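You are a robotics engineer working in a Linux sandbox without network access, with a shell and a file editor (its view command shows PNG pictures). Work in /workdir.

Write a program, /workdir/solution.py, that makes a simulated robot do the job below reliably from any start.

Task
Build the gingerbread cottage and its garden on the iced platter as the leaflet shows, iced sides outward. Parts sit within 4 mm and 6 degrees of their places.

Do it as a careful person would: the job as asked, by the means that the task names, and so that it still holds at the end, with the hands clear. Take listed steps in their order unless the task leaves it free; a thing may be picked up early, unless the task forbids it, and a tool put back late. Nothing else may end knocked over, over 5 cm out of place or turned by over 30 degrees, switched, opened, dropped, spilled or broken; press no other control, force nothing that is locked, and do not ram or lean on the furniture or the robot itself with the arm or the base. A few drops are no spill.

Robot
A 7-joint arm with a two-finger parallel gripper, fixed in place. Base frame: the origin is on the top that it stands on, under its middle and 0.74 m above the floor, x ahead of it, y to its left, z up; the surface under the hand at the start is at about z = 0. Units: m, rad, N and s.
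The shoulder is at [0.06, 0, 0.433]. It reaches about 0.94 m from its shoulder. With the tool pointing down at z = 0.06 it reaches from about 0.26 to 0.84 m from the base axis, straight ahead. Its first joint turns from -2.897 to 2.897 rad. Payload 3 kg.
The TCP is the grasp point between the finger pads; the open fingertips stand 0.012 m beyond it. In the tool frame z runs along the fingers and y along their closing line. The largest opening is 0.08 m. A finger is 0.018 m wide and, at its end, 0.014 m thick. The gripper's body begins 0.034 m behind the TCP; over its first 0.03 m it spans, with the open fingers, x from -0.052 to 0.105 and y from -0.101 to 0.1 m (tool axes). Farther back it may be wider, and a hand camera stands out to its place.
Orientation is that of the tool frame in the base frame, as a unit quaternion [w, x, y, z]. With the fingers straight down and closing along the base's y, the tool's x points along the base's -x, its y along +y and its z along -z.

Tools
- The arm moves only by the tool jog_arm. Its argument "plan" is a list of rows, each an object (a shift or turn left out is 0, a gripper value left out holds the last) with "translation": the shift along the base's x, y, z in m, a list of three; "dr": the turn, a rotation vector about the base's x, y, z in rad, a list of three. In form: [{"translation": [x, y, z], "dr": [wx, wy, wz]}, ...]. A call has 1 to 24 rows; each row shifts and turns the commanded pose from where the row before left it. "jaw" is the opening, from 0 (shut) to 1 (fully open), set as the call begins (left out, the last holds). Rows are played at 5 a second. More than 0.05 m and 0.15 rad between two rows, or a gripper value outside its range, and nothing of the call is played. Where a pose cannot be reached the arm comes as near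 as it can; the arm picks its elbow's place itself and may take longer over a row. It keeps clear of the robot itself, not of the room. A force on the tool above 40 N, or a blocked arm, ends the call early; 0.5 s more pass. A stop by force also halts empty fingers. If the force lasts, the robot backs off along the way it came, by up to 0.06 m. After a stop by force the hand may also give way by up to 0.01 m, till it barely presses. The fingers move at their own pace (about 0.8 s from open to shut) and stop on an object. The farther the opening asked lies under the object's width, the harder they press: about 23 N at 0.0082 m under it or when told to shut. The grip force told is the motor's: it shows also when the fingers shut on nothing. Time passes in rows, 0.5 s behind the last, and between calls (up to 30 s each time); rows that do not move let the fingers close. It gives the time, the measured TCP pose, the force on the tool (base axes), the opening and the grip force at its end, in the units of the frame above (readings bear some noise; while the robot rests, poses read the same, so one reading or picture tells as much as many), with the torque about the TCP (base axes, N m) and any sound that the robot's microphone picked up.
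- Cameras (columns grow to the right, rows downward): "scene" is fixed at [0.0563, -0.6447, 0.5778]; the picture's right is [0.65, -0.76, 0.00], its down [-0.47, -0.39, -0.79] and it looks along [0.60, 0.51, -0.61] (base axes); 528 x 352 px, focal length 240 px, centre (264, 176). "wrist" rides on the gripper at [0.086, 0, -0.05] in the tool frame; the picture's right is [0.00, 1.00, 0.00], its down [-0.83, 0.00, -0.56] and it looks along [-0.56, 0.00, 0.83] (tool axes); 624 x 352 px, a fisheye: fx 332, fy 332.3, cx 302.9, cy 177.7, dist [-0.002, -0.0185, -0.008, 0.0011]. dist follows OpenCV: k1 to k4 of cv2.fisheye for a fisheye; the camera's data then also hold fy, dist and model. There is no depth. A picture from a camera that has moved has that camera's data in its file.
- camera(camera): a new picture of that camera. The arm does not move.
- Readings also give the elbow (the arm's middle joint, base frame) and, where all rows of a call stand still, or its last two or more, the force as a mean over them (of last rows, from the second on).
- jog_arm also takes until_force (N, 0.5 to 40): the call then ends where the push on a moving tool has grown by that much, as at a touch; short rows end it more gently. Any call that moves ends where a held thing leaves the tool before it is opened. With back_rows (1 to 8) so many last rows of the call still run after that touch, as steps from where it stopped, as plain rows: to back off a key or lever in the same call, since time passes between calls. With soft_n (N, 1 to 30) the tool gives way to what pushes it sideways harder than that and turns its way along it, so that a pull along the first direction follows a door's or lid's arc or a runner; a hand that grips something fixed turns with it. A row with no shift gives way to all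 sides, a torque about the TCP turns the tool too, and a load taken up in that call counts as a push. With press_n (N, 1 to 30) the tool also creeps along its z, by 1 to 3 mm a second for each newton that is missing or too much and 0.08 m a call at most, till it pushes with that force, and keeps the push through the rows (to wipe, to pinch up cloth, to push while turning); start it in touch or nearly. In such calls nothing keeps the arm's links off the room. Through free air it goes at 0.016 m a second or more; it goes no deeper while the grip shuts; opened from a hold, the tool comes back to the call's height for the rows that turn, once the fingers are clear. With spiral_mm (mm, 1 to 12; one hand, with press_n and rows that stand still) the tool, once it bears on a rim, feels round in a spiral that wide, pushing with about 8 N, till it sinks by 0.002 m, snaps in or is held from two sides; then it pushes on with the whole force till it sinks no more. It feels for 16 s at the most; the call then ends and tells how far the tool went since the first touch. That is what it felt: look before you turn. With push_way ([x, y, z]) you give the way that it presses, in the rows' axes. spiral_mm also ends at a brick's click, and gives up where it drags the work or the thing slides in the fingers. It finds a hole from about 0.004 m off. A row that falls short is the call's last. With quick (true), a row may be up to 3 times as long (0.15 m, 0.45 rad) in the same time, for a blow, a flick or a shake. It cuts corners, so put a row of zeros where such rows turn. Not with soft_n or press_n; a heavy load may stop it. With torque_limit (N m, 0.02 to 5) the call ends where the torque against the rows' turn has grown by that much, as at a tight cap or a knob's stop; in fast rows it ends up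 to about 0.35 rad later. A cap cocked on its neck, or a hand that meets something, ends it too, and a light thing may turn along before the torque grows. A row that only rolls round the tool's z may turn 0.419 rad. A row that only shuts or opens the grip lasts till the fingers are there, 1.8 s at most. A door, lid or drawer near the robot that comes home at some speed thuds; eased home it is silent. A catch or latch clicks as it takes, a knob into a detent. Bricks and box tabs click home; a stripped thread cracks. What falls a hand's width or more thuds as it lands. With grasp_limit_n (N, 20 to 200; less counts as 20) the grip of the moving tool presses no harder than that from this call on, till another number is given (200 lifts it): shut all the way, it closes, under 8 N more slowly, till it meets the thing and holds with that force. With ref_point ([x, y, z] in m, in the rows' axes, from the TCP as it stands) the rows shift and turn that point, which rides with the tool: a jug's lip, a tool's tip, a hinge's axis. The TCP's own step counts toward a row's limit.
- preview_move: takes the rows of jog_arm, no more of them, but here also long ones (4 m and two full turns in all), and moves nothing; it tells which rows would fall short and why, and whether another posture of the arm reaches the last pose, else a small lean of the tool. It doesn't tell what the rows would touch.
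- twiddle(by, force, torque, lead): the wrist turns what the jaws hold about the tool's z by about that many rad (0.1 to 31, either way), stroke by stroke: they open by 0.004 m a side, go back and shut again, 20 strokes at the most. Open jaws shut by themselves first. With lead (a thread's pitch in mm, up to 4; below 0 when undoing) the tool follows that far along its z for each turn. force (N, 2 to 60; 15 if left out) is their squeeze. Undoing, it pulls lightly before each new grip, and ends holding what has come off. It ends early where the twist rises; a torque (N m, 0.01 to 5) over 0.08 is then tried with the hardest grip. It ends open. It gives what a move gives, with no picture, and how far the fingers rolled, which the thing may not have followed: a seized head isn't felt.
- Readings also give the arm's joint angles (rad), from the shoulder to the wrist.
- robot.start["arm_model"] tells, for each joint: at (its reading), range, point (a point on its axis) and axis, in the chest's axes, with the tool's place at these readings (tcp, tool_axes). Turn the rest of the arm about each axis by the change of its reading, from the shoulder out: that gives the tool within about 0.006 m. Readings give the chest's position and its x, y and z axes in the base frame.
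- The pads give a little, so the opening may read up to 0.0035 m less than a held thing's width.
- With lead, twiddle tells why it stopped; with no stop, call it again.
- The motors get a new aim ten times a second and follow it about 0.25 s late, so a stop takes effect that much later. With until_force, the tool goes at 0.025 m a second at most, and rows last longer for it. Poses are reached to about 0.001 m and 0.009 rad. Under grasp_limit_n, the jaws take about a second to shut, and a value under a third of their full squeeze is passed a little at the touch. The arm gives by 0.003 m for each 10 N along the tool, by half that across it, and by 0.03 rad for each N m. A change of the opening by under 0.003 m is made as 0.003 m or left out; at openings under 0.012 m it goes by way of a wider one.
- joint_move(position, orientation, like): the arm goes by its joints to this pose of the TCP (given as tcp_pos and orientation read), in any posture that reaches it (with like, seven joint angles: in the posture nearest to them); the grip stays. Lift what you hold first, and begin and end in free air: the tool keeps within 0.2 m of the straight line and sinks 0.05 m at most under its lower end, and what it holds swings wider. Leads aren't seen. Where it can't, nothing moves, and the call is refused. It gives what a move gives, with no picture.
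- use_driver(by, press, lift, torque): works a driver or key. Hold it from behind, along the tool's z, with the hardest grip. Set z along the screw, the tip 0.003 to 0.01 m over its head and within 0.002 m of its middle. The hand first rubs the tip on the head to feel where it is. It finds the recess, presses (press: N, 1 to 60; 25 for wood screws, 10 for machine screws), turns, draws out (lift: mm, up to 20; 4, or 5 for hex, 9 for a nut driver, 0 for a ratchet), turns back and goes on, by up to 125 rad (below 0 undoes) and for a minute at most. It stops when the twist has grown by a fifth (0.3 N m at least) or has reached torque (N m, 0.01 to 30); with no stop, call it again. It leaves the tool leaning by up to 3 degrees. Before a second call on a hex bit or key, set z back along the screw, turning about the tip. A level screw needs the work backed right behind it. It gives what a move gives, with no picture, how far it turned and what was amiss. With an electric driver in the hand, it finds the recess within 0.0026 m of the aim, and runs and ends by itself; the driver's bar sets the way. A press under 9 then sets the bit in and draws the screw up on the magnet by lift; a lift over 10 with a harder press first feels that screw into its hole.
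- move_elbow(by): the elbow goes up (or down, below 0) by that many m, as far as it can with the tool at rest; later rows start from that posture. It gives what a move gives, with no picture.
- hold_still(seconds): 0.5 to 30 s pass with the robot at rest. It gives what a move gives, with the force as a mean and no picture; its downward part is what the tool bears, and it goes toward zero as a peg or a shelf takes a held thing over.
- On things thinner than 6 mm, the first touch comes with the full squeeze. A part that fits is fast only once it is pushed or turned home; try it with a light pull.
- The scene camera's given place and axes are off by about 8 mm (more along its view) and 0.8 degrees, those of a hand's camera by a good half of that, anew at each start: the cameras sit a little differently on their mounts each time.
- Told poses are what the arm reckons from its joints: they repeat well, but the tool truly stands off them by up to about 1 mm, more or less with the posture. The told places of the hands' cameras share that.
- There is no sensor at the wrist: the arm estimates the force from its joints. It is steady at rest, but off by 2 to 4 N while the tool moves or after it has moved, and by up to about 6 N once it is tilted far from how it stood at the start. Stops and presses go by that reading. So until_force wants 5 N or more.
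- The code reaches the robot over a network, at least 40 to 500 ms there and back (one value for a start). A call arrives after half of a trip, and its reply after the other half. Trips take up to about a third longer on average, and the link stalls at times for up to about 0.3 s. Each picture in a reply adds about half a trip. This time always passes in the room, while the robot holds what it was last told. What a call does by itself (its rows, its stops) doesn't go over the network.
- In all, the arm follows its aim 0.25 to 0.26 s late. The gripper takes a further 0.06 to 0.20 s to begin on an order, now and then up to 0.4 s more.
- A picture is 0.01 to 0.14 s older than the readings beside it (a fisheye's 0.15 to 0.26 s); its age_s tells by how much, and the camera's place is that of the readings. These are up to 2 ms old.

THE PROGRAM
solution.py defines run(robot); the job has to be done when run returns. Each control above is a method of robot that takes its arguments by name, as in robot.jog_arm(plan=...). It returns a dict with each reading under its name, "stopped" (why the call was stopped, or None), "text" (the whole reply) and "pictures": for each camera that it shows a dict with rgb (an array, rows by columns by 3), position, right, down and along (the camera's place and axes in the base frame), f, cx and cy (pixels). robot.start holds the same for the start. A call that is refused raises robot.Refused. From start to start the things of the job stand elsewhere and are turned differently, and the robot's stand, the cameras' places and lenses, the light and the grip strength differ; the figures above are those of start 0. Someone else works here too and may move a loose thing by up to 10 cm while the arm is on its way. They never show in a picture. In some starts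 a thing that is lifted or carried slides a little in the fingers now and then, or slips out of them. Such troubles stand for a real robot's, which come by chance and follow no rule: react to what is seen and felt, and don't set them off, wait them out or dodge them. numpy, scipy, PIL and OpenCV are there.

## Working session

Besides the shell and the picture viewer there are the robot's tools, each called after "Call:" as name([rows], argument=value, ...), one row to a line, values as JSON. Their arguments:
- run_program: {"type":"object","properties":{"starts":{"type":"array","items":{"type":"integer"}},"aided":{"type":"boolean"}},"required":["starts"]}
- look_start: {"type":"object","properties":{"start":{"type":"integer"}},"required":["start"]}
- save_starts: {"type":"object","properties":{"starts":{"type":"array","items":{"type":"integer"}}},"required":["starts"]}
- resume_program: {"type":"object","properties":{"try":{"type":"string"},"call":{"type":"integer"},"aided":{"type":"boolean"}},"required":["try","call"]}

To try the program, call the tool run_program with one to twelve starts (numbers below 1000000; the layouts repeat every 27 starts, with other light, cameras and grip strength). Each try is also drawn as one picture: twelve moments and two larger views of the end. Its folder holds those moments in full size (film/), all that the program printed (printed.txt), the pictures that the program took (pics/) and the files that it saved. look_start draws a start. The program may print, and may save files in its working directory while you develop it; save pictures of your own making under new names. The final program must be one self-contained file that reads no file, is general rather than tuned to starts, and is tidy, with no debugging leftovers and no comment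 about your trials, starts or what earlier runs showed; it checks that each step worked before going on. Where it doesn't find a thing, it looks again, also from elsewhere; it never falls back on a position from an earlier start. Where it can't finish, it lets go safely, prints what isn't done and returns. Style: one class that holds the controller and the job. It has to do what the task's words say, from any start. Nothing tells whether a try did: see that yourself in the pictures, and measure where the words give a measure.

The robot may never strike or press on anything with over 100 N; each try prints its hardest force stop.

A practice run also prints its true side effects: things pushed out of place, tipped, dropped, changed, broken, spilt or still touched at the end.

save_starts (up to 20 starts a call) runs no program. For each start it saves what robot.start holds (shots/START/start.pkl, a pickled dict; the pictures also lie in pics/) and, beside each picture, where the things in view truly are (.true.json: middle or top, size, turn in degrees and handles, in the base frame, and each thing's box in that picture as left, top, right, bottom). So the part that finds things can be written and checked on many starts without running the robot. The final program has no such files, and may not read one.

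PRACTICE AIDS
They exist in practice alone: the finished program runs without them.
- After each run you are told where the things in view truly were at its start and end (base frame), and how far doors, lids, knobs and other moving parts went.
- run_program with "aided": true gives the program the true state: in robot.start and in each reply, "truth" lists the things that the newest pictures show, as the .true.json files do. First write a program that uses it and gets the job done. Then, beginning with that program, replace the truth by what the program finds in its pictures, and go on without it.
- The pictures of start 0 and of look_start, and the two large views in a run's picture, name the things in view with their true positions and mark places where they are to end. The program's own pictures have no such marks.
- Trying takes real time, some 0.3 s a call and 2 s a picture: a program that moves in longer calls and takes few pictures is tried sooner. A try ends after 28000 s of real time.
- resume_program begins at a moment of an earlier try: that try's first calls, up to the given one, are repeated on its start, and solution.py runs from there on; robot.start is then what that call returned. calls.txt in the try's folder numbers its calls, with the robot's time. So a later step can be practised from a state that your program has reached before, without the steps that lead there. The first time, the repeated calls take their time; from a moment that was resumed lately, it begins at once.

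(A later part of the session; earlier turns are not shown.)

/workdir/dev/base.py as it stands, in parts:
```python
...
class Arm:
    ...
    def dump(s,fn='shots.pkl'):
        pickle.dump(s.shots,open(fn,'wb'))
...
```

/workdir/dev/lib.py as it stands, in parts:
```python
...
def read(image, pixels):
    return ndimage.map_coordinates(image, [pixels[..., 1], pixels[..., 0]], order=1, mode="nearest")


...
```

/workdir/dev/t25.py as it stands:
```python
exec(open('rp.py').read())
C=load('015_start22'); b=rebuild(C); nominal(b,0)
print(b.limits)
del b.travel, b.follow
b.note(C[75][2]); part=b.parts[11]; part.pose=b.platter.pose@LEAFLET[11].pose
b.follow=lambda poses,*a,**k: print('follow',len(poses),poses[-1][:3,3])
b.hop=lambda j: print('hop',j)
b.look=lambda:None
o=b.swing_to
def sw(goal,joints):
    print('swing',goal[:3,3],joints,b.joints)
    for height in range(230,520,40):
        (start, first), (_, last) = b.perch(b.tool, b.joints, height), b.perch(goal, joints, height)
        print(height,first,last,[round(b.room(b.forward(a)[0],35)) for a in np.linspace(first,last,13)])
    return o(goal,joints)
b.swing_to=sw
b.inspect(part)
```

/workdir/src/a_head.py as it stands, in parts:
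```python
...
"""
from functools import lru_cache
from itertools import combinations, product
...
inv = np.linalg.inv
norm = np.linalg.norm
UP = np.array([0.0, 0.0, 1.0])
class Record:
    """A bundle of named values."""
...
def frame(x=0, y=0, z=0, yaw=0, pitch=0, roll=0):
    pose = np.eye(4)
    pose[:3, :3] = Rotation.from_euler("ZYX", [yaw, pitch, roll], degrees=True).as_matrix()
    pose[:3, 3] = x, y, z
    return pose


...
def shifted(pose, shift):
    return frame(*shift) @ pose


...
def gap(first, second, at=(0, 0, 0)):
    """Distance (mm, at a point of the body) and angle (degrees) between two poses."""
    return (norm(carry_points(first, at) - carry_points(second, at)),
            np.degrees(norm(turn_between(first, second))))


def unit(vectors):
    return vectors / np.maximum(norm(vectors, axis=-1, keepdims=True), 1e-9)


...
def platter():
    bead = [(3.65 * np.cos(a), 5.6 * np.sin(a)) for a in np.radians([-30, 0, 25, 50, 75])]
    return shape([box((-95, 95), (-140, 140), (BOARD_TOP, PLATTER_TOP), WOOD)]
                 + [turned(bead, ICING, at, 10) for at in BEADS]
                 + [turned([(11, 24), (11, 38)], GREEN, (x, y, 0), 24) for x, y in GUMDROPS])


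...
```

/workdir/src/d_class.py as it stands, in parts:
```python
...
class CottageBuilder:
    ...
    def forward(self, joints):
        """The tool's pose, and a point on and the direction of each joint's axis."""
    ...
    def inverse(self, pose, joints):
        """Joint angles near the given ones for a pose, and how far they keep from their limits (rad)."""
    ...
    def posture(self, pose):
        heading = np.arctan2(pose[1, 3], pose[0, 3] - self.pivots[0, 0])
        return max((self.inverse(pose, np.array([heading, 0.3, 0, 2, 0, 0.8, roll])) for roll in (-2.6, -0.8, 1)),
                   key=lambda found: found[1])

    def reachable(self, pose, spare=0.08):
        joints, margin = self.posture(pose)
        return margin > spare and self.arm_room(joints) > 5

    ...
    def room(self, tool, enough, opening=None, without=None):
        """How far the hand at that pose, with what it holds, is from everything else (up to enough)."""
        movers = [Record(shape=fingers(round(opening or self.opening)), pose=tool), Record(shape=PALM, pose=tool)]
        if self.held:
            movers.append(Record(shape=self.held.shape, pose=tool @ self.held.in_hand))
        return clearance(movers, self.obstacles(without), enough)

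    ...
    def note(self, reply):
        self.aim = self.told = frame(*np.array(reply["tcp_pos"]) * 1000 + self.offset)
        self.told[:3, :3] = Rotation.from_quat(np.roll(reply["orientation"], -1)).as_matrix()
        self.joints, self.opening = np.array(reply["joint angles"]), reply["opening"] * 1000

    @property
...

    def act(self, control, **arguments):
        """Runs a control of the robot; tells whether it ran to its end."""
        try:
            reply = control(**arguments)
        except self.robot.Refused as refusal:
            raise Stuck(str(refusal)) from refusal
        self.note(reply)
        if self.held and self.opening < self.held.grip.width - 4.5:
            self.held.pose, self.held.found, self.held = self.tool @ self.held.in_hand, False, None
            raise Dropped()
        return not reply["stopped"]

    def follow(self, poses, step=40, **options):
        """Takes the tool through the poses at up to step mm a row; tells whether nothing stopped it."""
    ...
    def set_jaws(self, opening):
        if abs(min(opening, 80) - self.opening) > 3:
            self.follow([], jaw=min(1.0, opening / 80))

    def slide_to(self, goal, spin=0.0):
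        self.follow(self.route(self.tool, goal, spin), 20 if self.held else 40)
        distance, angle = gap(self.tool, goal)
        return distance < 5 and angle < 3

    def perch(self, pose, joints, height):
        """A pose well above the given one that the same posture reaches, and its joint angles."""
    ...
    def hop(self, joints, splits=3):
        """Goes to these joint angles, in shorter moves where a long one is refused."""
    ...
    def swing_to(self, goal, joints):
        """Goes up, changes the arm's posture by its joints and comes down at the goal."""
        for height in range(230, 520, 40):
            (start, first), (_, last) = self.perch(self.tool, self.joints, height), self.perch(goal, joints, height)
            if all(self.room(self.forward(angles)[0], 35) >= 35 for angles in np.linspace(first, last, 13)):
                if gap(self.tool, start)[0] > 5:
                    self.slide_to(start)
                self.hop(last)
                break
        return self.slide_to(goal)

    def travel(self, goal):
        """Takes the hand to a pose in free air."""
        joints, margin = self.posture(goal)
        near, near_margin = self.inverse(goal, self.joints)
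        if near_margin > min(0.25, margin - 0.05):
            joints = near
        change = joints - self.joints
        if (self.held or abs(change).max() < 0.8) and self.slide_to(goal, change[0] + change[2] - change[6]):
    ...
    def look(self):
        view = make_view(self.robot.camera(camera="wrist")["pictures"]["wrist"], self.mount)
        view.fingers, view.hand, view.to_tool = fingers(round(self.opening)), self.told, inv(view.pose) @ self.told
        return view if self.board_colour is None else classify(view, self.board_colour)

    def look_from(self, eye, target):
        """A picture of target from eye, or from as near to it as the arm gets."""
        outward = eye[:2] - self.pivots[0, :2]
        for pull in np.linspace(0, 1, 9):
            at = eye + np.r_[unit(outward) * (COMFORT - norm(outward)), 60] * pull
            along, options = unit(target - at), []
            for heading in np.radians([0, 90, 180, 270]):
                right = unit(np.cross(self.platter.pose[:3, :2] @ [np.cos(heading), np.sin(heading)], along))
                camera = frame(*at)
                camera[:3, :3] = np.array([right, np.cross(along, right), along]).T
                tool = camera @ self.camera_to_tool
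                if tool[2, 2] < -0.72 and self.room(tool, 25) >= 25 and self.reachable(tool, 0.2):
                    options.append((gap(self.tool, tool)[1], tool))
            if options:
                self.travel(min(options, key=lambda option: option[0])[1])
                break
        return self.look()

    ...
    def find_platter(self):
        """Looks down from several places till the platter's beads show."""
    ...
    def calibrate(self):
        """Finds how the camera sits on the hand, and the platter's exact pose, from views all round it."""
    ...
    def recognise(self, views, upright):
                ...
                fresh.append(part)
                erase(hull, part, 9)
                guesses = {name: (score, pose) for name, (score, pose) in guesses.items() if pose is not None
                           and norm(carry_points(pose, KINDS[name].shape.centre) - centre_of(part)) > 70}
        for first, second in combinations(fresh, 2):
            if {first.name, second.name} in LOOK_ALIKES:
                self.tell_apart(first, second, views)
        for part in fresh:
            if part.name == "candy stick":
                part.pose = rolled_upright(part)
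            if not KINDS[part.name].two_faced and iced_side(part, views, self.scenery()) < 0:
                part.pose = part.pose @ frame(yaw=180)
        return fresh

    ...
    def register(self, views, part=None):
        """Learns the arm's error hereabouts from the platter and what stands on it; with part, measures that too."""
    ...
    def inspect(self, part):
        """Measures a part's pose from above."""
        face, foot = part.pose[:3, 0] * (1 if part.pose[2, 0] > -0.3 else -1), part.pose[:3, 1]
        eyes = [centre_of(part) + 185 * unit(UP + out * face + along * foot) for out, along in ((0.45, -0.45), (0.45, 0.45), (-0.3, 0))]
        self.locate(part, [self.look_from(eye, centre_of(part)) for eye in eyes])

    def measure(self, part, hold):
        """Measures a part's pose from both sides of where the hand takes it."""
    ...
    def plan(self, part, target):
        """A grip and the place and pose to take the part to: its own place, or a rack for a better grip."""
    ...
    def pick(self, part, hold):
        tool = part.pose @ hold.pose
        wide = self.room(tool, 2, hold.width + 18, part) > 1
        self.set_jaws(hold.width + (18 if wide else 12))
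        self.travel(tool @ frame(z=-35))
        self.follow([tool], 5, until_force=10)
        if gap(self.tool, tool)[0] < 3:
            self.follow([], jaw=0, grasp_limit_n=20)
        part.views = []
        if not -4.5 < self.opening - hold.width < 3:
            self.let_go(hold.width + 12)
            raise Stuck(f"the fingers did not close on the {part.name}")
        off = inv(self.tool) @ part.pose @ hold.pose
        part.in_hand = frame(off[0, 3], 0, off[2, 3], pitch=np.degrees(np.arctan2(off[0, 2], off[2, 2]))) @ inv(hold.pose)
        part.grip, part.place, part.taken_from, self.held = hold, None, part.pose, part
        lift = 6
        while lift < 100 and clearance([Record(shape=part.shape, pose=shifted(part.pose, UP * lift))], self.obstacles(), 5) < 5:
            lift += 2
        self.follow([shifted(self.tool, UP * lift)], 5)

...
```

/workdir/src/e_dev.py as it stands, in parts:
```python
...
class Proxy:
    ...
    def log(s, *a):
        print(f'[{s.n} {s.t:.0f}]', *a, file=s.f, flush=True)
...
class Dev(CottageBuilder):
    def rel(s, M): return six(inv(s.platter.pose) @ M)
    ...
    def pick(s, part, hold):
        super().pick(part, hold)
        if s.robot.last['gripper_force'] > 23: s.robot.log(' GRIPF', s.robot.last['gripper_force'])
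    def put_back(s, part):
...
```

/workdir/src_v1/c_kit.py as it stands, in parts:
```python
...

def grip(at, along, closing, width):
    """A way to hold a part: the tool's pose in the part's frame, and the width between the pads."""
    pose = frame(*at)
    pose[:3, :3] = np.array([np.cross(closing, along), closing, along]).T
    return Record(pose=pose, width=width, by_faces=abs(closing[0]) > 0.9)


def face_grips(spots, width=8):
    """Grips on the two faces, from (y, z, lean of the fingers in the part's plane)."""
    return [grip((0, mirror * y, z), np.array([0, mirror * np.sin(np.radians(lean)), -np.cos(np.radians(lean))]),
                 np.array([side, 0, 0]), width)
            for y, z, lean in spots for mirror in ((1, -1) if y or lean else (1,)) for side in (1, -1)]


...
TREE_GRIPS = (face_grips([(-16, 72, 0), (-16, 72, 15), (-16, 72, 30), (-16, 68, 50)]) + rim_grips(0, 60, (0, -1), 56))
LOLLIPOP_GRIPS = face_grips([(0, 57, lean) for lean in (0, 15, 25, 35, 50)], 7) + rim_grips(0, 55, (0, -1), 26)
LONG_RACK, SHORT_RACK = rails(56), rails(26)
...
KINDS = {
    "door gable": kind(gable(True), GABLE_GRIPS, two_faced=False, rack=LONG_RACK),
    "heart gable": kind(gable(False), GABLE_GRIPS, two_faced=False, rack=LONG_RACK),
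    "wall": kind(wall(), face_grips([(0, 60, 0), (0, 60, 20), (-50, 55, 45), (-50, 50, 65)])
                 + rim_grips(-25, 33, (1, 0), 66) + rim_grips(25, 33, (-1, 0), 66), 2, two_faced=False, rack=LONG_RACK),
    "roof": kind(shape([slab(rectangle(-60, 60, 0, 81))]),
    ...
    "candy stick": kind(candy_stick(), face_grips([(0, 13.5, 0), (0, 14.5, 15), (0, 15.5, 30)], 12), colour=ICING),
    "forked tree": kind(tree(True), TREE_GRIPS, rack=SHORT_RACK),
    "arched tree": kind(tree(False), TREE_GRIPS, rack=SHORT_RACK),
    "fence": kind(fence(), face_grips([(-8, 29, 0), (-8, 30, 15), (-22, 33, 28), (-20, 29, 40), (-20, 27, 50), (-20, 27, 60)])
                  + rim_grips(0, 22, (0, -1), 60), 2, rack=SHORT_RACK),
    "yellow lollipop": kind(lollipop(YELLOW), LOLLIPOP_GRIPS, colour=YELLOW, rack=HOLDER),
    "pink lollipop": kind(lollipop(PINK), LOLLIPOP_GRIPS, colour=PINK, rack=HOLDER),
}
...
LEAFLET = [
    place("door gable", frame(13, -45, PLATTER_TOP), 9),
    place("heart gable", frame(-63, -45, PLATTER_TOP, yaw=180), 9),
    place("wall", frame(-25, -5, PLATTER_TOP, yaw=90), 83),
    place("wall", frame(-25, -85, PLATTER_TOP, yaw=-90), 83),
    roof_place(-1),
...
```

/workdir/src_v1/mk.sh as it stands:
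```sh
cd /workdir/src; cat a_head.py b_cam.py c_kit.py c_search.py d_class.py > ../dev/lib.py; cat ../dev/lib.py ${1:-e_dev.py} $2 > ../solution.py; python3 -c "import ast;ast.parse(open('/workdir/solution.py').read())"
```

```bash
cd /workdir/src; python3 - <<'E'
import re
s=open('d_class.py').read()
def rep(a,b):
    global s
    assert s.count(a)==1,(s.count(a),a); s=s.replace(a,b)
rep('''        for height in range(230, 520, 40):
            (start, first), (_, last) = self.perch(self.tool, self.joints, height), self.perch(goal, joints, height)
            if all(self.room(self.forward(angles)[0], 35) >= 35 for angles in np.linspace(first, last, 13)):
                if gap(self.tool, start)[0] > 5:
                    self.slide_to(start)
                self.hop(last)
                break
        return self.slide_to(goal)

    def travel(self, goal):
        """Takes the hand to a pose in free air."""
        joints, margin = self.posture(goal)
        near, near_margin = self.inverse(goal, self.joints)
        if near_margin > min(0.25, margin - 0.05):
            joints = near
        change''','''        for count, height in product((2, 3, 5), range(230, 520, 55)):
            (start, first), (_, last) = self.perch(self.tool, self.joints, height), self.perch(goal, joints, height)
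            stops = [self.perch(self.forward(angles)[0], angles, height)[1] for angles in np.linspace(first, last, count)[1:-1]] + [last]
            if all(self.room(self.forward(angles)[0], 35) >= 35
                   for leg in zip([first] + stops, stops) for angles in np.linspace(*leg, 13)):
                if gap(self.tool, start)[0] > 5:
                    self.slide_to(start)
                for stop in stops:
                    self.hop(stop)
                break
        return self.slide_to(goal)

    def joints_for(self, goal):
        """Joint angles for a pose: near the present ones, unless another posture has much more to spare."""
        (joints, margin), (near, near_margin) = self.posture(goal), self.inverse(goal, self.joints)
        return near if near_margin > min(0.25, margin - 0.05) else joints

    def travel(self, goal):
        """Takes the hand to a pose in free air."""
        joints = self.joints_for(goal)
        change''')
rep('''                    options.append((gap(self.tool, tool)[1], tool))
            if options:
                self.travel(min(options, key=lambda option: option[0])[1])
                break
''','''                    options.append(tool)
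            if options:
                with suppress(Stuck):
                    self.travel(min(options, key=lambda tool: norm(self.joints_for(tool) - self.joints)))
                break
''')
rep('''        self.joints, self.opening = np.array(reply["joint angles"]), reply["opening"] * 1000
''','''        self.joints, self.opening, self.squeeze = np.array(reply["joint angles"]), reply["opening"] * 1000, reply["gripper_force"]
''')
rep('''        if self.held and self.opening < self.held.grip.width - 4.5:
''','''        if self.held and (not self.grips(self.held.grip) or "left the tool" in (reply["stopped"] or "")):
''')
rep('''    def act(self, control''','''    def grips(self, hold):
        return abs(self.opening - hold.width) < 3.5 and self.squeeze > 0.8

    def act(self, control''')
rep('''            self.follow([], jaw=0, grasp_limit_n=20)
        part.views = []
        if not -4.5 < self.opening - hold.width < 3:
''','''            self.follow([], jaw=hold.shut / 80, grasp_limit_n=20)
            self.follow([])
        part.views = []
        if not self.grips(hold):
''')
open('d_class.py','w').write(s)
s=open('a_head.py').read(); rep('from functools','from contextlib import suppress\nfrom functools'); open('a_head.py','w').write(s)
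s=open('c_kit.py').read()
rep('''def grip(at, along, closing, width):
    """A way to hold a part: the tool's pose in the part's frame, and the width between the pads."""''','''def grip(at, along, closing, width, shut=0):
    """A way to hold a part: the tool's pose in the part's frame, the width between the pads and the opening to ask for."""''')
rep('width=width, by_faces','width=width, shut=shut, by_faces')
rep('def face_grips(spots, width=8):','def face_grips(spots, width=8, shut=0):')
rep('np.array([side, 0, 0]), width)','np.array([side, 0, 0]), width, shut)')
rep('(0, 15, 25, 35, 50)], 7)','(0, 15, 25, 35, 50)], 6.6, 5.7)')
open('c_kit.py','w').write(s)
E
cat > x3.py <<'E'

RACK=[('door gable',-5,-285),('heart gable',-85,-285),('wall',0,250),('wall',80,250),('roof',80,-285),('roof',160,-285),('candy stick',165,0),('forked tree',-85,210),('arched tree',-85,315),('fence',160,210),('fence',160,315),('yellow lollipop',0,360),('pink lollipop',80,360)]
def nominal(b):
    W=b.platter.pose
    b.parts=[Record(name=m,shape=KINDS[m].shape,pose=W@frame(x,y,21 if 'stick' in m else 12),found=True,place=None,views=[]) for m,x,y in RACK]
    for p in b.parts: p.home=p.pose
    b.racks=[Record(shape=KINDS[p.name].rack,pose=p.pose.copy(),name=p.name) for p in b.parts if KINDS[p.name].rack]
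def tr(P,name):
    t=P.last['truth']; t=t if isinstance(t,list) else t['things']; c=[x for x in t if all(w in x['name'] for w in name.split())]
    return c[0] if c else {'tilt':-1}
def run(robot):
    np.set_printoptions(suppress=True, linewidth=200); P = Proxy(robot); b = Dev(P); out=[]
    b.find_platter(); b.calibrate(); nominal(b); rng=np.random.default_rng(int(abs(b.mount[0,3])*1e4))
    for part,target in zip(b.parts[11:],LEAFLET[11:]):
        fails=0
        for n in range(8):
            try:
                if not part.found:
                    fails+=1
                    if fails>2: break
                    t=tr(P,part.name); h=b.platter.pose@target.pose@frame(z=7); z=unit(np.array(t['centre'])*1000-h[:3,3])
                    if t['tilt']>25 or z[2]<.9: break
                    x=unit(np.cross(h[:3,1],z)); h[:3,:3]=np.array([x,np.cross(z,x),z]).T; part.pose=h@frame(z=-7); part.found=True; P.log('SEED')
                hold,goal=b.plan(part,target); b.measure(part,hold); t0=tr(P,part.name)['tilt']
                hold.shut=rng.choice([5.5,6.2])
                b.pick(part,hold); g=(P.last['opening'],P.last['gripper_force'])
                tool=lambda h,y=0: shifted(goal.pose@frame(y=y),UP*h)@inv(part.in_hand)
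                b.travel(tool(25)); b.register([b.look()]); i0=P.n
                mode=rng.choice([0.7,0,-1.2]); dither=rng.random()<.5
                b.follow([tool(17)],5); b.follow([tool(2)],2,until_force=10)
                if dither:
                    for y in (2,-.9,0): b.follow([tool(2,y)],1)
                b.follow([tool(mode)],.5)
                b.look(); i1=P.n; t1=tr(P,part.name); part.pose=b.tool@part.in_hand; rel=b.rel(part.pose); g1=P.last['gripper_force']
                b.held=None; b.follow([],jaw=32/80); b.follow([]); t2=tr(P,part.name)['tilt']
                b.follow([b.tool@frame(z=-35)],8)
                out.append(dict(name=part.name,n=n,t0=t0,mode=mode,dither=dither,shut=hold.shut,i0=i0,i1=i1,t1=t1,t2=t2,rel=rel,g=g,g1=g1,in_hand=part.in_hand,hold=hold.pose,err=b.arm_error))
                try: b.inspect(part)
                finally:
                    out[-1]['t3']=tr(P,part.name); P.log('TRIAL',t0,mode,dither,g,rel,t1['tilt'],t2,out[-1]['t3']['tilt']); pickle.dump(out,open('out.pkl','wb'))
            except (Stuck,Dropped) as e:
                P.log('TROUBLE',repr(e))
                if b.held: return
    for k,z,w,soft in ((7,66,56,1),(8,66,56,0),(9,30,60,1),(10,30,60,0),(0,89,70.6,1),(1,89,70.6,0)):
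        part=b.parts[k]
        try:
            for side in (1,-1):
                T=part.pose@grip((0,0,z),np.array([0,0,-1.]),np.array([0,side,0.]),w).pose
                if b.reachable(T) and b.reachable(T@frame(z=-45)) and b.room(T,2,79,part)>0: break
            else: P.log('RIM no reach',part.name); continue
            b.set_jaws(80); b.travel(T@frame(z=-45)); b.follow([T],4,until_force=10)
            b.follow([],jaw=(w-1.5)/80 if soft else 0,grasp_limit_n=20); a=(P.last['opening'],P.last['gripper_force']); b.follow([])
            P.log('RIM',part.name,soft,a,P.last['opening'],P.last['gripper_force']); b.follow([],jaw=1); b.follow([T@frame(z=-45)],8)
        except Stuck as e: P.log('RIM trouble',repr(e))
E
sh mk.sh e_dev.py x3.py; cd ../dev; python3 t25.py 2>&1 | tail -8 | cut -c1-200
```

```text
    b.inspect(part)
    ~~~~~~~~~^^^^^^
  File "<string>", line 1062, in inspect
  File "<string>", line 1048, in locate
  File "<string>", line 1040, in register
  File "<string>", line 376, in fit
  File "<string>", line 360, in hand_in
AttributeError: 'NoneType' object has no attribute 'fingers'
```

Call:
run_program(starts=[0,2,4,9,10,11,14,22,23], aided=true)

```text
start 0: the program crashed; ended at 87 s after 45 calls; force stops 0; side effects: gc flower0 is still touched; picture: runs/022_start0/film.png
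truly, at the start (base frame, m): gingerbread door gable middle [0.515, -0.05, 0.071], turned 90.0 degrees; gingerbread heart gable middle [0.435, -0.05, 0.071], turned 90.0 degrees; gingerbread wall middle [0.52, 0.485, 0.045], turned 90.0 degrees; gingerbread wall middle [0.6, 0.485, 0.045], turned 90.0 degrees; gingerbread roof middle [0.6, -0.05, 0.053], turned 90.0 degrees; gingerbread roof middle [0.68, -0.05, 0.053], turned 90.0 degrees; striped candy stick middle [0.685, 0.235, 0.027], turned 179.0 degrees; forked gingerbread tree middle [0.435, 0.445, 0.056], turned 90.0 degrees; arched gingerbread tree middle [0.435, 0.55, 0.056], turned 90.0 degrees; gingerbread fence middle [0.68, 0.445, 0.031], turned 90.0 degrees; gingerbread fence middle [0.68, 0.55, 0.031], turned 90.0 degrees; yellow flower lollipop middle [0.52, 0.595, 0.046], turned 90.0 degrees; pink flower lollipop middle [0.6, 0.595, 0.046], turned 90.0 degrees; gingerbread cottage leaflet middle [0.251, 0.218, 0.133], turned 85.0 degrees; iced platter middle [0.52, 0.235, 0.025], turned 90.0 degrees; green pastry board middle [0.56, 0.235, 0.014], turned 90.0 degrees
truly, at the end (base frame, m): gingerbread door gable middle [0.515, -0.05, 0.071], turned 90.0 degrees; gingerbread heart gable middle [0.435, -0.05, 0.071], turned 90.0 degrees; gingerbread wall middle [0.52, 0.485, 0.045], turned 90.0 degrees; gingerbread wall middle [0.6, 0.485, 0.045], turned 90.0 degrees; gingerbread roof middle [0.6, -0.05, 0.053], turned 90.0 degrees; gingerbread roof middle [0.68, -0.05, 0.053], turned 90.0 degrees; striped candy stick middle [0.685, 0.235, 0.027], turned 180.0 degrees; forked gingerbread tree middle [0.435, 0.445, 0.056], turned 90.0 degrees; arched gingerbread tree middle [0.435, 0.55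, 0.056], turned 90.0 degrees; gingerbread fence middle [0.68, 0.445, 0.031], turned 90.0 degrees; yellow flower lollipop middle [0.58, 0.309, 0.058], turned 90.0 degrees; green pastry board middle [0.56, 0.235, 0.014], turned 90.0 degrees; iced platter middle [0.52, 0.235, 0.025], turned 90.0 degrees; gingerbread cottage leaflet middle [0.251, 0.218, 0.133], turned 85.0 degrees
Traceback (most recent call last):
  File "solution.py", line 1296, in run
    b.look(); i1=P.n; t1=tr(P,part.name); part.pose=b.tool@part.in_hand; rel=b.rel(part.pose); g1=P.last['gripper_force']
                                                                                                  ~~~~~~^^^^^^^^^^^^^^^^^
KeyError: 'gripper_force'

start 2: the program crashed; ended at 77 s after 43 calls; force stops 0; side effects: gc flower0 is still touched; picture: runs/022_start2/film.png
truly, at the start (base frame, m): gingerbread door gable middle [0.515, -0.1, 0.071], turned 90.0 degrees; gingerbread heart gable middle [0.435, -0.1, 0.071], turned 90.0 degrees; gingerbread wall middle [0.52, 0.435, 0.045], turned 90.0 degrees; gingerbread wall middle [0.6, 0.435, 0.045], turned 90.0 degrees; gingerbread roof middle [0.6, -0.1, 0.053], turned 90.0 degrees; gingerbread roof middle [0.68, -0.1, 0.053], turned 90.0 degrees; striped candy stick middle [0.685, 0.185, 0.027], turned 179.0 degrees; forked gingerbread tree middle [0.435, 0.395, 0.056], turned 90.0 degrees; arched gingerbread tree middle [0.435, 0.5, 0.056], turned 90.0 degrees; gingerbread fence middle [0.68, 0.395, 0.031], turned 90.0 degrees; gingerbread fence middle [0.68, 0.5, 0.031], turned 90.0 degrees; yellow flower lollipop middle [0.52, 0.545, 0.046], turned 90.0 degrees; pink flower lollipop middle [0.6, 0.545, 0.046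], turned 90.0 degrees; iced platter middle [0.52, 0.185, 0.025], turned 90.0 degrees; gingerbread cottage leaflet middle [0.252, 0.15, 0.133], turned 93.0 degrees; green pastry board middle [0.56, 0.185, 0.014], turned 90.0 degrees
truly, at the end (base frame, m): gingerbread door gable middle [0.515, -0.1, 0.071], turned 90.0 degrees; gingerbread heart gable middle [0.435, -0.1, 0.071], turned 90.0 degrees; gingerbread wall middle [0.52, 0.435, 0.045], turned 90.0 degrees; gingerbread wall middle [0.6, 0.435, 0.045], turned 90.0 degrees; gingerbread roof middle [0.6, -0.1, 0.053], turned 90.0 degrees; gingerbread roof middle [0.68, -0.1, 0.053], turned 90.0 degrees; striped candy stick middle [0.685, 0.185, 0.027], turned -179.0 degrees; forked gingerbread tree middle [0.435, 0.395, 0.056], turned 90.0 degrees; arched gingerbread tree middle [0.435, 0.5, 0.056], turned 90.0 degrees; gingerbread fence middle [0.68, 0.395, 0.031], turned 90.0 degrees; yellow flower lollipop middle [0.58, 0.259, 0.058], turned 90.0 degrees; green pastry board middle [0.56, 0.185, 0.014], turned 90.0 degrees; iced platter middle [0.52, 0.185, 0.025], turned 90.0 degrees; gingerbread cottage leaflet middle [0.252, 0.15, 0.133], turned 93.0 degrees
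Traceback (most recent call last):
  File "solution.py", line 1296, in run
    b.look(); i1=P.n; t1=tr(P,part.name); part.pose=b.tool@part.in_hand; rel=b.rel(part.pose); g1=P.last['gripper_force']
                                                                                                  ~~~~~~^^^^^^^^^^^^^^^^^
KeyError: 'gripper_force'

start 4: the program crashed; ended at 66 s after 39 calls; force stops 0; side effects: gc flower0 is still touched; picture: runs/022_start4/film.png
truly, at the start (base frame, m): gingerbread door gable middle [0.293, -0.294, 0.071], turned 45.0 degrees; gingerbread heart gable middle [0.237, -0.237, 0.071], turned 45.0 degrees; gingerbread wall middle [0.675, 0.081, 0.045], turned 45.0 degrees; gingerbread wall middle [0.732, 0.025, 0.045], turned 45.0 degrees; gingerbread roof middle [0.353, -0.354, 0.053], turned 45.0 degrees; gingerbread roof middle [0.41, -0.41, 0.053], turned 45.0 degrees; striped candy stick middle [0.615, -0.212, 0.027], turned 134.0 degrees; forked gingerbread tree middle [0.587, 0.113, 0.056], turned 45.0 degrees; arched gingerbread tree middle [0.661, 0.187, 0.056], turned 45.0 degrees; gingerbread fence middle [0.76, -0.06, 0.031], turned 45.0 degrees; gingerbread fence middle [0.834, 0.014, 0.031], turned 45.0 degrees; yellow flower lollipop middle [0.753, 0.159, 0.046], turned 45.0 degrees; pink flower lollipop middle [0.81, 0.102, 0.046], turned 45.0 degrees; iced platter middle [0.498, -0.096, 0.025], turned 45.0 degrees; green pastry board middle [0.527, -0.124, 0.014], turned 45.0 degrees; gingerbread cottage leaflet middle [0.333, 0.111, 0.133], turned 45.0 degrees
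truly, at the end (base frame, m): gingerbread door gable middle [0.293, -0.294, 0.071], turned 45.0 degrees; gingerbread heart gable middle [0.237, -0.237, 0.071], turned 45.0 degrees; gingerbread wall middle [0.675, 0.081, 0.045], turned 45.0 degrees; gingerbread wall middle [0.732, 0.025, 0.045], turned 45.0 degrees; gingerbread roof middle [0.353, -0.354, 0.053], turned 45.0 degrees; gingerbread roof middle [0.41, -0.41, 0.053], turned 45.0 degrees; striped candy stick middle [0.615, -0.212, 0.027], turned 135.0 degrees; forked gingerbread tree middle [0.587, 0.113, 0.056], turned 45.0 degrees; arched gingerbread tree middle [0.661, 0.187, 0.056], turned 45.0 degrees; gingerbread fence middle [0.76, -0.06, 0.031], turned 45.0 degrees; gingerbread fence middle [0.834, 0.014, 0.031], turned 45.0 degrees; yellow flower lollipop middle [0.594, -0.086, 0.058], turned 45.0 degrees; pink flower lollipop middle [0.81, 0.102, 0.046], turned 45.0 degrees; green pastry board middle [0.527, -0.124, 0.014], turned 45.0 degrees; iced platter middle [0.498, -0.096, 0.025], turned 45.0 degrees; gingerbread cottage leaflet middle [0.333, 0.111, 0.133], turned 45.0 degrees
Traceback (most recent call last):
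  File "solution.py", line 1296, in run
    b.look(); i1=P.n; t1=tr(P,part.name); part.pose=b.tool@part.in_hand; rel=b.rel(part.pose); g1=P.last['gripper_force']
                                                                                                  ~~~~~~^^^^^^^^^^^^^^^^^
KeyError: 'gripper_force'

start 9: the program crashed; ended at 67 s after 42 calls; force stops 0; side effects: gc flower0 is still touched; picture: runs/022_start9/film.png
truly, at the start (base frame, m): gingerbread door gable middle [0.465, 0.0, 0.071], turned 90.0 degrees; gingerbread heart gable middle [0.385, 0.0, 0.071], turned 90.0 degrees; gingerbread wall middle [0.47, 0.535, 0.045], turned 90.0 degrees; gingerbread wall middle [0.55, 0.535, 0.045], turned 90.0 degrees; gingerbread roof middle [0.55, 0.0, 0.053], turned 90.0 degrees; gingerbread roof middle [0.63, 0.0, 0.053], turned 90.0 degrees; striped candy stick middle [0.635, 0.285, 0.027], turned 179.0 degrees; forked gingerbread tree middle [0.385, 0.495, 0.056], turned 90.0 degrees; arched gingerbread tree middle [0.385, 0.6, 0.056], turned 90.0 degrees; gingerbread fence middle [0.63, 0.495, 0.031], turned 90.0 degrees; gingerbread fence middle [0.63, 0.6, 0.031], turned 90.0 degrees; iced platter middle [0.47, 0.285, 0.025], turned 90.0 degrees; green pastry board middle [0.51, 0.285, 0.014], turned 90.0 degrees
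truly, at the end (base frame, m): gingerbread door gable middle [0.465, 0.0, 0.071], turned 90.0 degrees; gingerbread heart gable middle [0.385, 0.0, 0.071], turned 90.0 degrees; gingerbread wall middle [0.47, 0.535, 0.045], turned 90.0 degrees; gingerbread wall middle [0.55, 0.535, 0.045], turned 90.0 degrees; gingerbread roof middle [0.55, 0.0, 0.053], turned 90.0 degrees; gingerbread roof middle [0.63, 0.0, 0.053], turned 90.0 degrees; striped candy stick middle [0.635, 0.285, 0.027], turned 179.0 degrees; forked gingerbread tree middle [0.385, 0.495, 0.056], turned 90.0 degrees; arched gingerbread tree middle [0.385, 0.6, 0.056], turned 90.0 degrees; gingerbread fence middle [0.63, 0.495, 0.031], turned 90.0 degrees; yellow flower lollipop middle [0.53, 0.36, 0.058], turned 90.0 degrees; green pastry board middle [0.51, 0.285, 0.014], turned 90.0 degrees; iced platter middle [0.47, 0.285, 0.025], turned 90.0 degrees; gingerbread cottage leaflet middle [0.225, 0.223, 0.133], turned 91.0 degrees
Traceback (most recent call last):
  File "solution.py", line 1296, in run
    b.look(); i1=P.n; t1=tr(P,part.name); part.pose=b.tool@part.in_hand; rel=b.rel(part.pose); g1=P.last['gripper_force']
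                                                                                                  ~~~~~~^^^^^^^^^^^^^^^^^
KeyError: 'gripper_force'

start 10: the program crashed; ended at 93 s after 55 calls; force stops 0; side effects: gc flower1 is still touched; picture: runs/022_start10/film.png
truly, at the start (base frame, m): gingerbread door gable middle [0.515, -0.05, 0.071], turned 90.0 degrees; gingerbread heart gable middle [0.435, -0.05, 0.071], turned 90.0 degrees; gingerbread wall middle [0.52, 0.485, 0.045], turned 90.0 degrees; gingerbread wall middle [0.6, 0.485, 0.045], turned 90.0 degrees; gingerbread roof middle [0.6, -0.05, 0.053], turned 90.0 degrees; gingerbread roof middle [0.68, -0.05, 0.053], turned 90.0 degrees; striped candy stick middle [0.685, 0.235, 0.027], turned 179.0 degrees; forked gingerbread tree middle [0.435, 0.445, 0.056], turned 90.0 degrees; arched gingerbread tree middle [0.435, 0.55, 0.056], turned 90.0 degrees; gingerbread fence middle [0.68, 0.445, 0.031], turned 90.0 degrees; gingerbread fence middle [0.68, 0.55, 0.031], turned 90.0 degrees; yellow flower lollipop middle [0.52, 0.595, 0.046], turned 90.0 degrees; pink flower lollipop middle [0.6, 0.595, 0.046], turned 90.0 degrees; yellow t-shirt middle [0.042, 0.395, 0.032], its own corners (two of the hem, then the upper outer ends) [[0.103, 0.398, 0.002], [0.049, 0.392, 0.001], [0.008, 0.496, 0.001], [0.092, 0.317, 0.001]], the middle of its top edge [-0.041, 0.404, 0.003], 19% lying open; gingerbread cottage leaflet middle [0.261, 0.221, 0.133], turned 89.0 degrees; folded green t-shirt middle [0.055, 0.72, 0.031], turned -89.0 degrees
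truly, at the end (base frame, m): gingerbread heart gable middle [0.435, -0.05, 0.071], turned 90.0 degrees; gingerbread wall middle [0.52, 0.485, 0.045], turned 90.0 degrees; gingerbread wall middle [0.6, 0.485, 0.045], turned 90.0 degrees; gingerbread roof middle [0.68, -0.05, 0.053], turned 90.0 degrees; striped candy stick middle [0.685, 0.235, 0.027], turned 179.0 degrees; forked gingerbread tree middle [0.435, 0.445, 0.056], turned 90.0 degrees; arched gingerbread tree middle [0.435, 0.55, 0.056], turned 90.0 degrees; gingerbread fence middle [0.68, 0.445, 0.031], turned 90.0 degrees; gingerbread fence middle [0.68, 0.55, 0.031], turned 90.0 degrees; yellow flower lollipop middle [0.55, 0.466, 0.018], turned -157.0 degrees; pink flower lollipop middle [0.56, 0.352, 0.058], turned 90.0 degrees; iced platter middle [0.52, 0.235, 0.025], turned 90.0 degrees; green pastry board middle [0.56, 0.235, 0.014], turned 90.0 degrees; gingerbread cottage leaflet middle [0.261, 0.221, 0.133], turned 89.0 degrees
Traceback (most recent call last):
  File "solution.py", line 1296, in run
    b.look(); i1=P.n; t1=tr(P,part.name); part.pose=b.tool@part.in_hand; rel=b.rel(part.pose); g1=P.last['gripper_force']
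                                                                                                  ~~~~~~^^^^^^^^^^^^^^^^^
KeyError: 'gripper_force'

start 11: the program crashed; ended at 73 s after 43 calls; force stops 0; side effects: gc flower0 is still touched; picture: runs/022_start11/film.png
truly, at the start (base frame, m): gingerbread door gable middle [0.515, -0.1, 0.071], turned 90.0 degrees; gingerbread heart gable middle [0.435, -0.1, 0.071], turned 90.0 degrees; gingerbread wall middle [0.52, 0.435, 0.045], turned 90.0 degrees; gingerbread wall middle [0.6, 0.435, 0.045], turned 90.0 degrees; gingerbread roof middle [0.6, -0.1, 0.053], turned 90.0 degrees; gingerbread roof middle [0.68, -0.1, 0.053], turned 90.0 degrees; striped candy stick middle [0.685, 0.185, 0.027], turned 179.0 degrees; forked gingerbread tree middle [0.435, 0.395, 0.056], turned 90.0 degrees; arched gingerbread tree middle [0.435, 0.5, 0.056], turned 90.0 degrees; gingerbread fence middle [0.68, 0.395, 0.031], turned 90.0 degrees; gingerbread fence middle [0.68, 0.5, 0.031], turned 90.0 degrees; yellow flower lollipop middle [0.52, 0.545, 0.046], turned 90.0 degrees; pink flower lollipop middle [0.6, 0.545, 0.046], turned 90.0 degrees; iced platter middle [0.52, 0.185, 0.025], turned 90.0 degrees; green pastry board middle [0.56, 0.185, 0.014], turned 90.0 degrees; gingerbread cottage leaflet middle [0.244, 0.232, 0.133], turned 92.0 degrees
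truly, at the end (base frame, m): gingerbread door gable middle [0.515, -0.1, 0.071], turned 90.0 degrees; gingerbread heart gable middle [0.435, -0.1, 0.071], turned 90.0 degrees; gingerbread wall middle [0.52, 0.435, 0.045], turned 90.0 degrees; gingerbread wall middle [0.6, 0.435, 0.045], turned 90.0 degrees; gingerbread roof middle [0.6, -0.1, 0.053], turned 90.0 degrees; gingerbread roof middle [0.68, -0.1, 0.053], turned 90.0 degrees; striped candy stick middle [0.685, 0.185, 0.027], turned -180.0 degrees; forked gingerbread tree middle [0.435, 0.395, 0.056], turned 90.0 degrees; arched gingerbread tree middle [0.435, 0.5, 0.056], turned 90.0 degrees; gingerbread fence middle [0.68, 0.395, 0.031], turned 90.0 degrees; yellow flower lollipop middle [0.58, 0.259, 0.058], turned 90.0 degrees; green pastry board middle [0.56, 0.185, 0.014], turned 90.0 degrees; iced platter middle [0.52, 0.185, 0.025], turned 90.0 degrees; gingerbread cottage leaflet middle [0.244, 0.232, 0.133], turned 92.0 degrees
Traceback (most recent call last):
  File "solution.py", line 1296, in run
    b.look(); i1=P.n; t1=tr(P,part.name); part.pose=b.tool@part.in_hand; rel=b.rel(part.pose); g1=P.last['gripper_force']
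                                                                                                  ~~~~~~^^^^^^^^^^^^^^^^^
KeyError: 'gripper_force'

start 14: the program crashed; ended at 128 s after 56 calls; force stops 0; side effects: gc flower1 is still touched; picture: runs/022_start14/film.png
truly, at the start (base frame, m): gingerbread door gable middle [0.515, -0.05, 0.071], turned 90.0 degrees; gingerbread heart gable middle [0.435, -0.05, 0.071], turned 90.0 degrees; gingerbread wall middle [0.52, 0.485, 0.045], turned 90.0 degrees; gingerbread wall middle [0.6, 0.485, 0.045], turned 90.0 degrees; gingerbread roof middle [0.6, -0.05, 0.053], turned 90.0 degrees; gingerbread roof middle [0.68, -0.05, 0.053], turned 90.0 degrees; striped candy stick middle [0.685, 0.235, 0.027], turned 179.0 degrees; forked gingerbread tree middle [0.435, 0.445, 0.056], turned 90.0 degrees; arched gingerbread tree middle [0.435, 0.55, 0.056], turned 90.0 degrees; gingerbread fence middle [0.68, 0.445, 0.031], turned 90.0 degrees; gingerbread fence middle [0.68, 0.55, 0.031], turned 90.0 degrees; yellow flower lollipop middle [0.52, 0.595, 0.046], turned 90.0 degrees; pink flower lollipop middle [0.6, 0.595, 0.046], turned 90.0 degrees
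truly, at the end (base frame, m): gingerbread door gable middle [0.515, -0.05, 0.071], turned 90.0 degrees; gingerbread heart gable middle [0.435, -0.05, 0.071], turned 90.0 degrees; gingerbread wall middle [0.52, 0.485, 0.045], turned 90.0 degrees; gingerbread wall middle [0.6, 0.485, 0.045], turned 90.0 degrees; gingerbread roof middle [0.6, -0.05, 0.053], turned 90.0 degrees; gingerbread roof middle [0.68, -0.05, 0.053], turned 90.0 degrees; striped candy stick middle [0.685, 0.235, 0.027], turned -180.0 degrees; forked gingerbread tree middle [0.435, 0.445, 0.056], turned 90.0 degrees; arched gingerbread tree middle [0.435, 0.55, 0.056], turned 90.0 degrees; gingerbread fence middle [0.68, 0.445, 0.031], turned 90.0 degrees; gingerbread fence middle [0.68, 0.55, 0.031], turned 90.0 degrees; yellow flower lollipop middle [0.527, 0.558, 0.046], turned 48.0 degrees; pink flower lollipop middle [0.56, 0.352, 0.058], turned 90.0 degrees; iced platter middle [0.52, 0.235, 0.025], turned 90.0 degrees; green pastry board middle [0.56, 0.235, 0.014], turned 90.0 degrees; gingerbread cottage leaflet middle [0.248, 0.228, 0.133], turned 93.0 degrees
Traceback (most recent call last):
  File "solution.py", line 1296, in run
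    b.look(); i1=P.n; t1=tr(P,part.name); part.pose=b.tool@part.in_hand; rel=b.rel(part.pose); g1=P.last['gripper_force']
                                                                                                  ~~~~~~^^^^^^^^^^^^^^^^^
KeyError: 'gripper_force'

start 22: the program crashed; ended at 79 s after 42 calls; force stops 0; side effects: gc flower0 is still touched; picture: runs/022_start22/film.png
truly, at the start (base frame, m): gingerbread door gable middle [0.465, -0.05, 0.071], turned 90.0 degrees; gingerbread heart gable middle [0.385, -0.05, 0.071], turned 90.0 degrees; gingerbread wall middle [0.47, 0.485, 0.045], turned 90.0 degrees; gingerbread wall middle [0.55, 0.485, 0.045], turned 90.0 degrees; gingerbread roof middle [0.55, -0.05, 0.053], turned 90.0 degrees; gingerbread roof middle [0.63, -0.05, 0.053], turned 90.0 degrees; striped candy stick middle [0.635, 0.235, 0.027], turned 179.0 degrees; forked gingerbread tree middle [0.385, 0.445, 0.056], turned 90.0 degrees; arched gingerbread tree middle [0.385, 0.55, 0.056], turned 90.0 degrees; gingerbread fence middle [0.63, 0.445, 0.031], turned 90.0 degrees; gingerbread fence middle [0.63, 0.55, 0.031], turned 90.0 degrees; yellow flower lollipop middle [0.47, 0.595, 0.046], turned 90.0 degrees; pink flower lollipop middle [0.55, 0.595, 0.046], turned 90.0 degrees; gingerbread cottage leaflet middle [0.222, 0.249, 0.133], turned 92.0 degrees; iced platter middle [0.47, 0.235, 0.025], turned 90.0 degrees; green pastry board middle [0.51, 0.235, 0.014], turned 90.0 degrees
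truly, at the end (base frame, m): gingerbread door gable middle [0.465, -0.05, 0.071], turned 90.0 degrees; gingerbread heart gable middle [0.385, -0.05, 0.071], turned 90.0 degrees; gingerbread wall middle [0.47, 0.485, 0.045], turned 90.0 degrees; gingerbread wall middle [0.55, 0.485, 0.045], turned 90.0 degrees; gingerbread roof middle [0.55, -0.05, 0.053], turned 90.0 degrees; gingerbread roof middle [0.63, -0.05, 0.053], turned 90.0 degrees; striped candy stick middle [0.635, 0.235, 0.027], turned 179.0 degrees; forked gingerbread tree middle [0.385, 0.445, 0.056], turned 90.0 degrees; arched gingerbread tree middle [0.385, 0.55, 0.056], turned 90.0 degrees; gingerbread fence middle [0.63, 0.445, 0.031], turned 90.0 degrees; yellow flower lollipop middle [0.53, 0.31, 0.058], turned 90.0 degrees; green pastry board middle [0.51, 0.235, 0.014], turned 90.0 degrees; iced platter middle [0.47, 0.235, 0.025], turned 90.0 degrees; gingerbread cottage leaflet middle [0.222, 0.249, 0.133], turned 92.0 degrees
Traceback (most recent call last):
  File "solution.py", line 1296, in run
    b.look(); i1=P.n; t1=tr(P,part.name); part.pose=b.tool@part.in_hand; rel=b.rel(part.pose); g1=P.last['gripper_force']
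                                                                                                  ~~~~~~^^^^^^^^^^^^^^^^^
KeyError: 'gripper_force'

start 23: the program crashed; ended at 63 s after 39 calls; force stops 0; side effects: gc flower0 is still touched; picture: runs/022_start23/film.png
truly, at the start (base frame, m): gingerbread door gable middle [0.465, -0.05, 0.071], turned 90.0 degrees; gingerbread heart gable middle [0.385, -0.05, 0.071], turned 90.0 degrees; gingerbread wall middle [0.47, 0.485, 0.045], turned 90.0 degrees; gingerbread wall middle [0.55, 0.485, 0.045], turned 90.0 degrees; gingerbread roof middle [0.55, -0.05, 0.053], turned 90.0 degrees; gingerbread roof middle [0.63, -0.05, 0.053], turned 90.0 degrees; striped candy stick middle [0.635, 0.235, 0.027], turned 179.0 degrees; forked gingerbread tree middle [0.385, 0.445, 0.056], turned 90.0 degrees; arched gingerbread tree middle [0.385, 0.55, 0.056], turned 90.0 degrees; gingerbread fence middle [0.63, 0.445, 0.031], turned 90.0 degrees; gingerbread fence middle [0.63, 0.55, 0.031], turned 90.0 degrees; yellow flower lollipop middle [0.47, 0.595, 0.046], turned 90.0 degrees; pink flower lollipop middle [0.55, 0.595, 0.046], turned 90.0 degrees; iced platter middle [0.47, 0.235, 0.025], turned 90.0 degrees; green pastry board middle [0.51, 0.235, 0.014], turned 90.0 degrees; gingerbread cottage leaflet middle [0.222, 0.255, 0.133], turned 93.0 degrees
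truly, at the end (base frame, m): gingerbread door gable middle [0.465, -0.05, 0.071], turned 90.0 degrees; gingerbread heart gable middle [0.385, -0.05, 0.071], turned 90.0 degrees; gingerbread wall middle [0.47, 0.485, 0.045], turned 90.0 degrees; gingerbread wall middle [0.55, 0.485, 0.045], turned 90.0 degrees; gingerbread roof middle [0.55, -0.05, 0.053], turned 90.0 degrees; gingerbread roof middle [0.63, -0.05, 0.053], turned 90.0 degrees; striped candy stick middle [0.635, 0.235, 0.027], turned 179.0 degrees; forked gingerbread tree middle [0.385, 0.445, 0.056], turned 90.0 degrees; arched gingerbread tree middle [0.385, 0.55, 0.056], turned 90.0 degrees; gingerbread fence middle [0.63, 0.445, 0.031], turned 90.0 degrees; yellow flower lollipop middle [0.53, 0.311, 0.059], turned 90.0 degrees; green pastry board middle [0.51, 0.235, 0.014], turned 90.0 degrees; iced platter middle [0.47, 0.235, 0.025], turned 90.0 degrees; gingerbread cottage leaflet middle [0.222, 0.255, 0.133], turned 93.0 degrees
Traceback (most recent call last):
  File "solution.py", line 1296, in run
    b.look(); i1=P.n; t1=tr(P,part.name); part.pose=b.tool@part.in_hand; rel=b.rel(part.pose); g1=P.last['gripper_force']
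                                                                                                  ~~~~~~^^^^^^^^^^^^^^^^^
KeyError: 'gripper_force'
```

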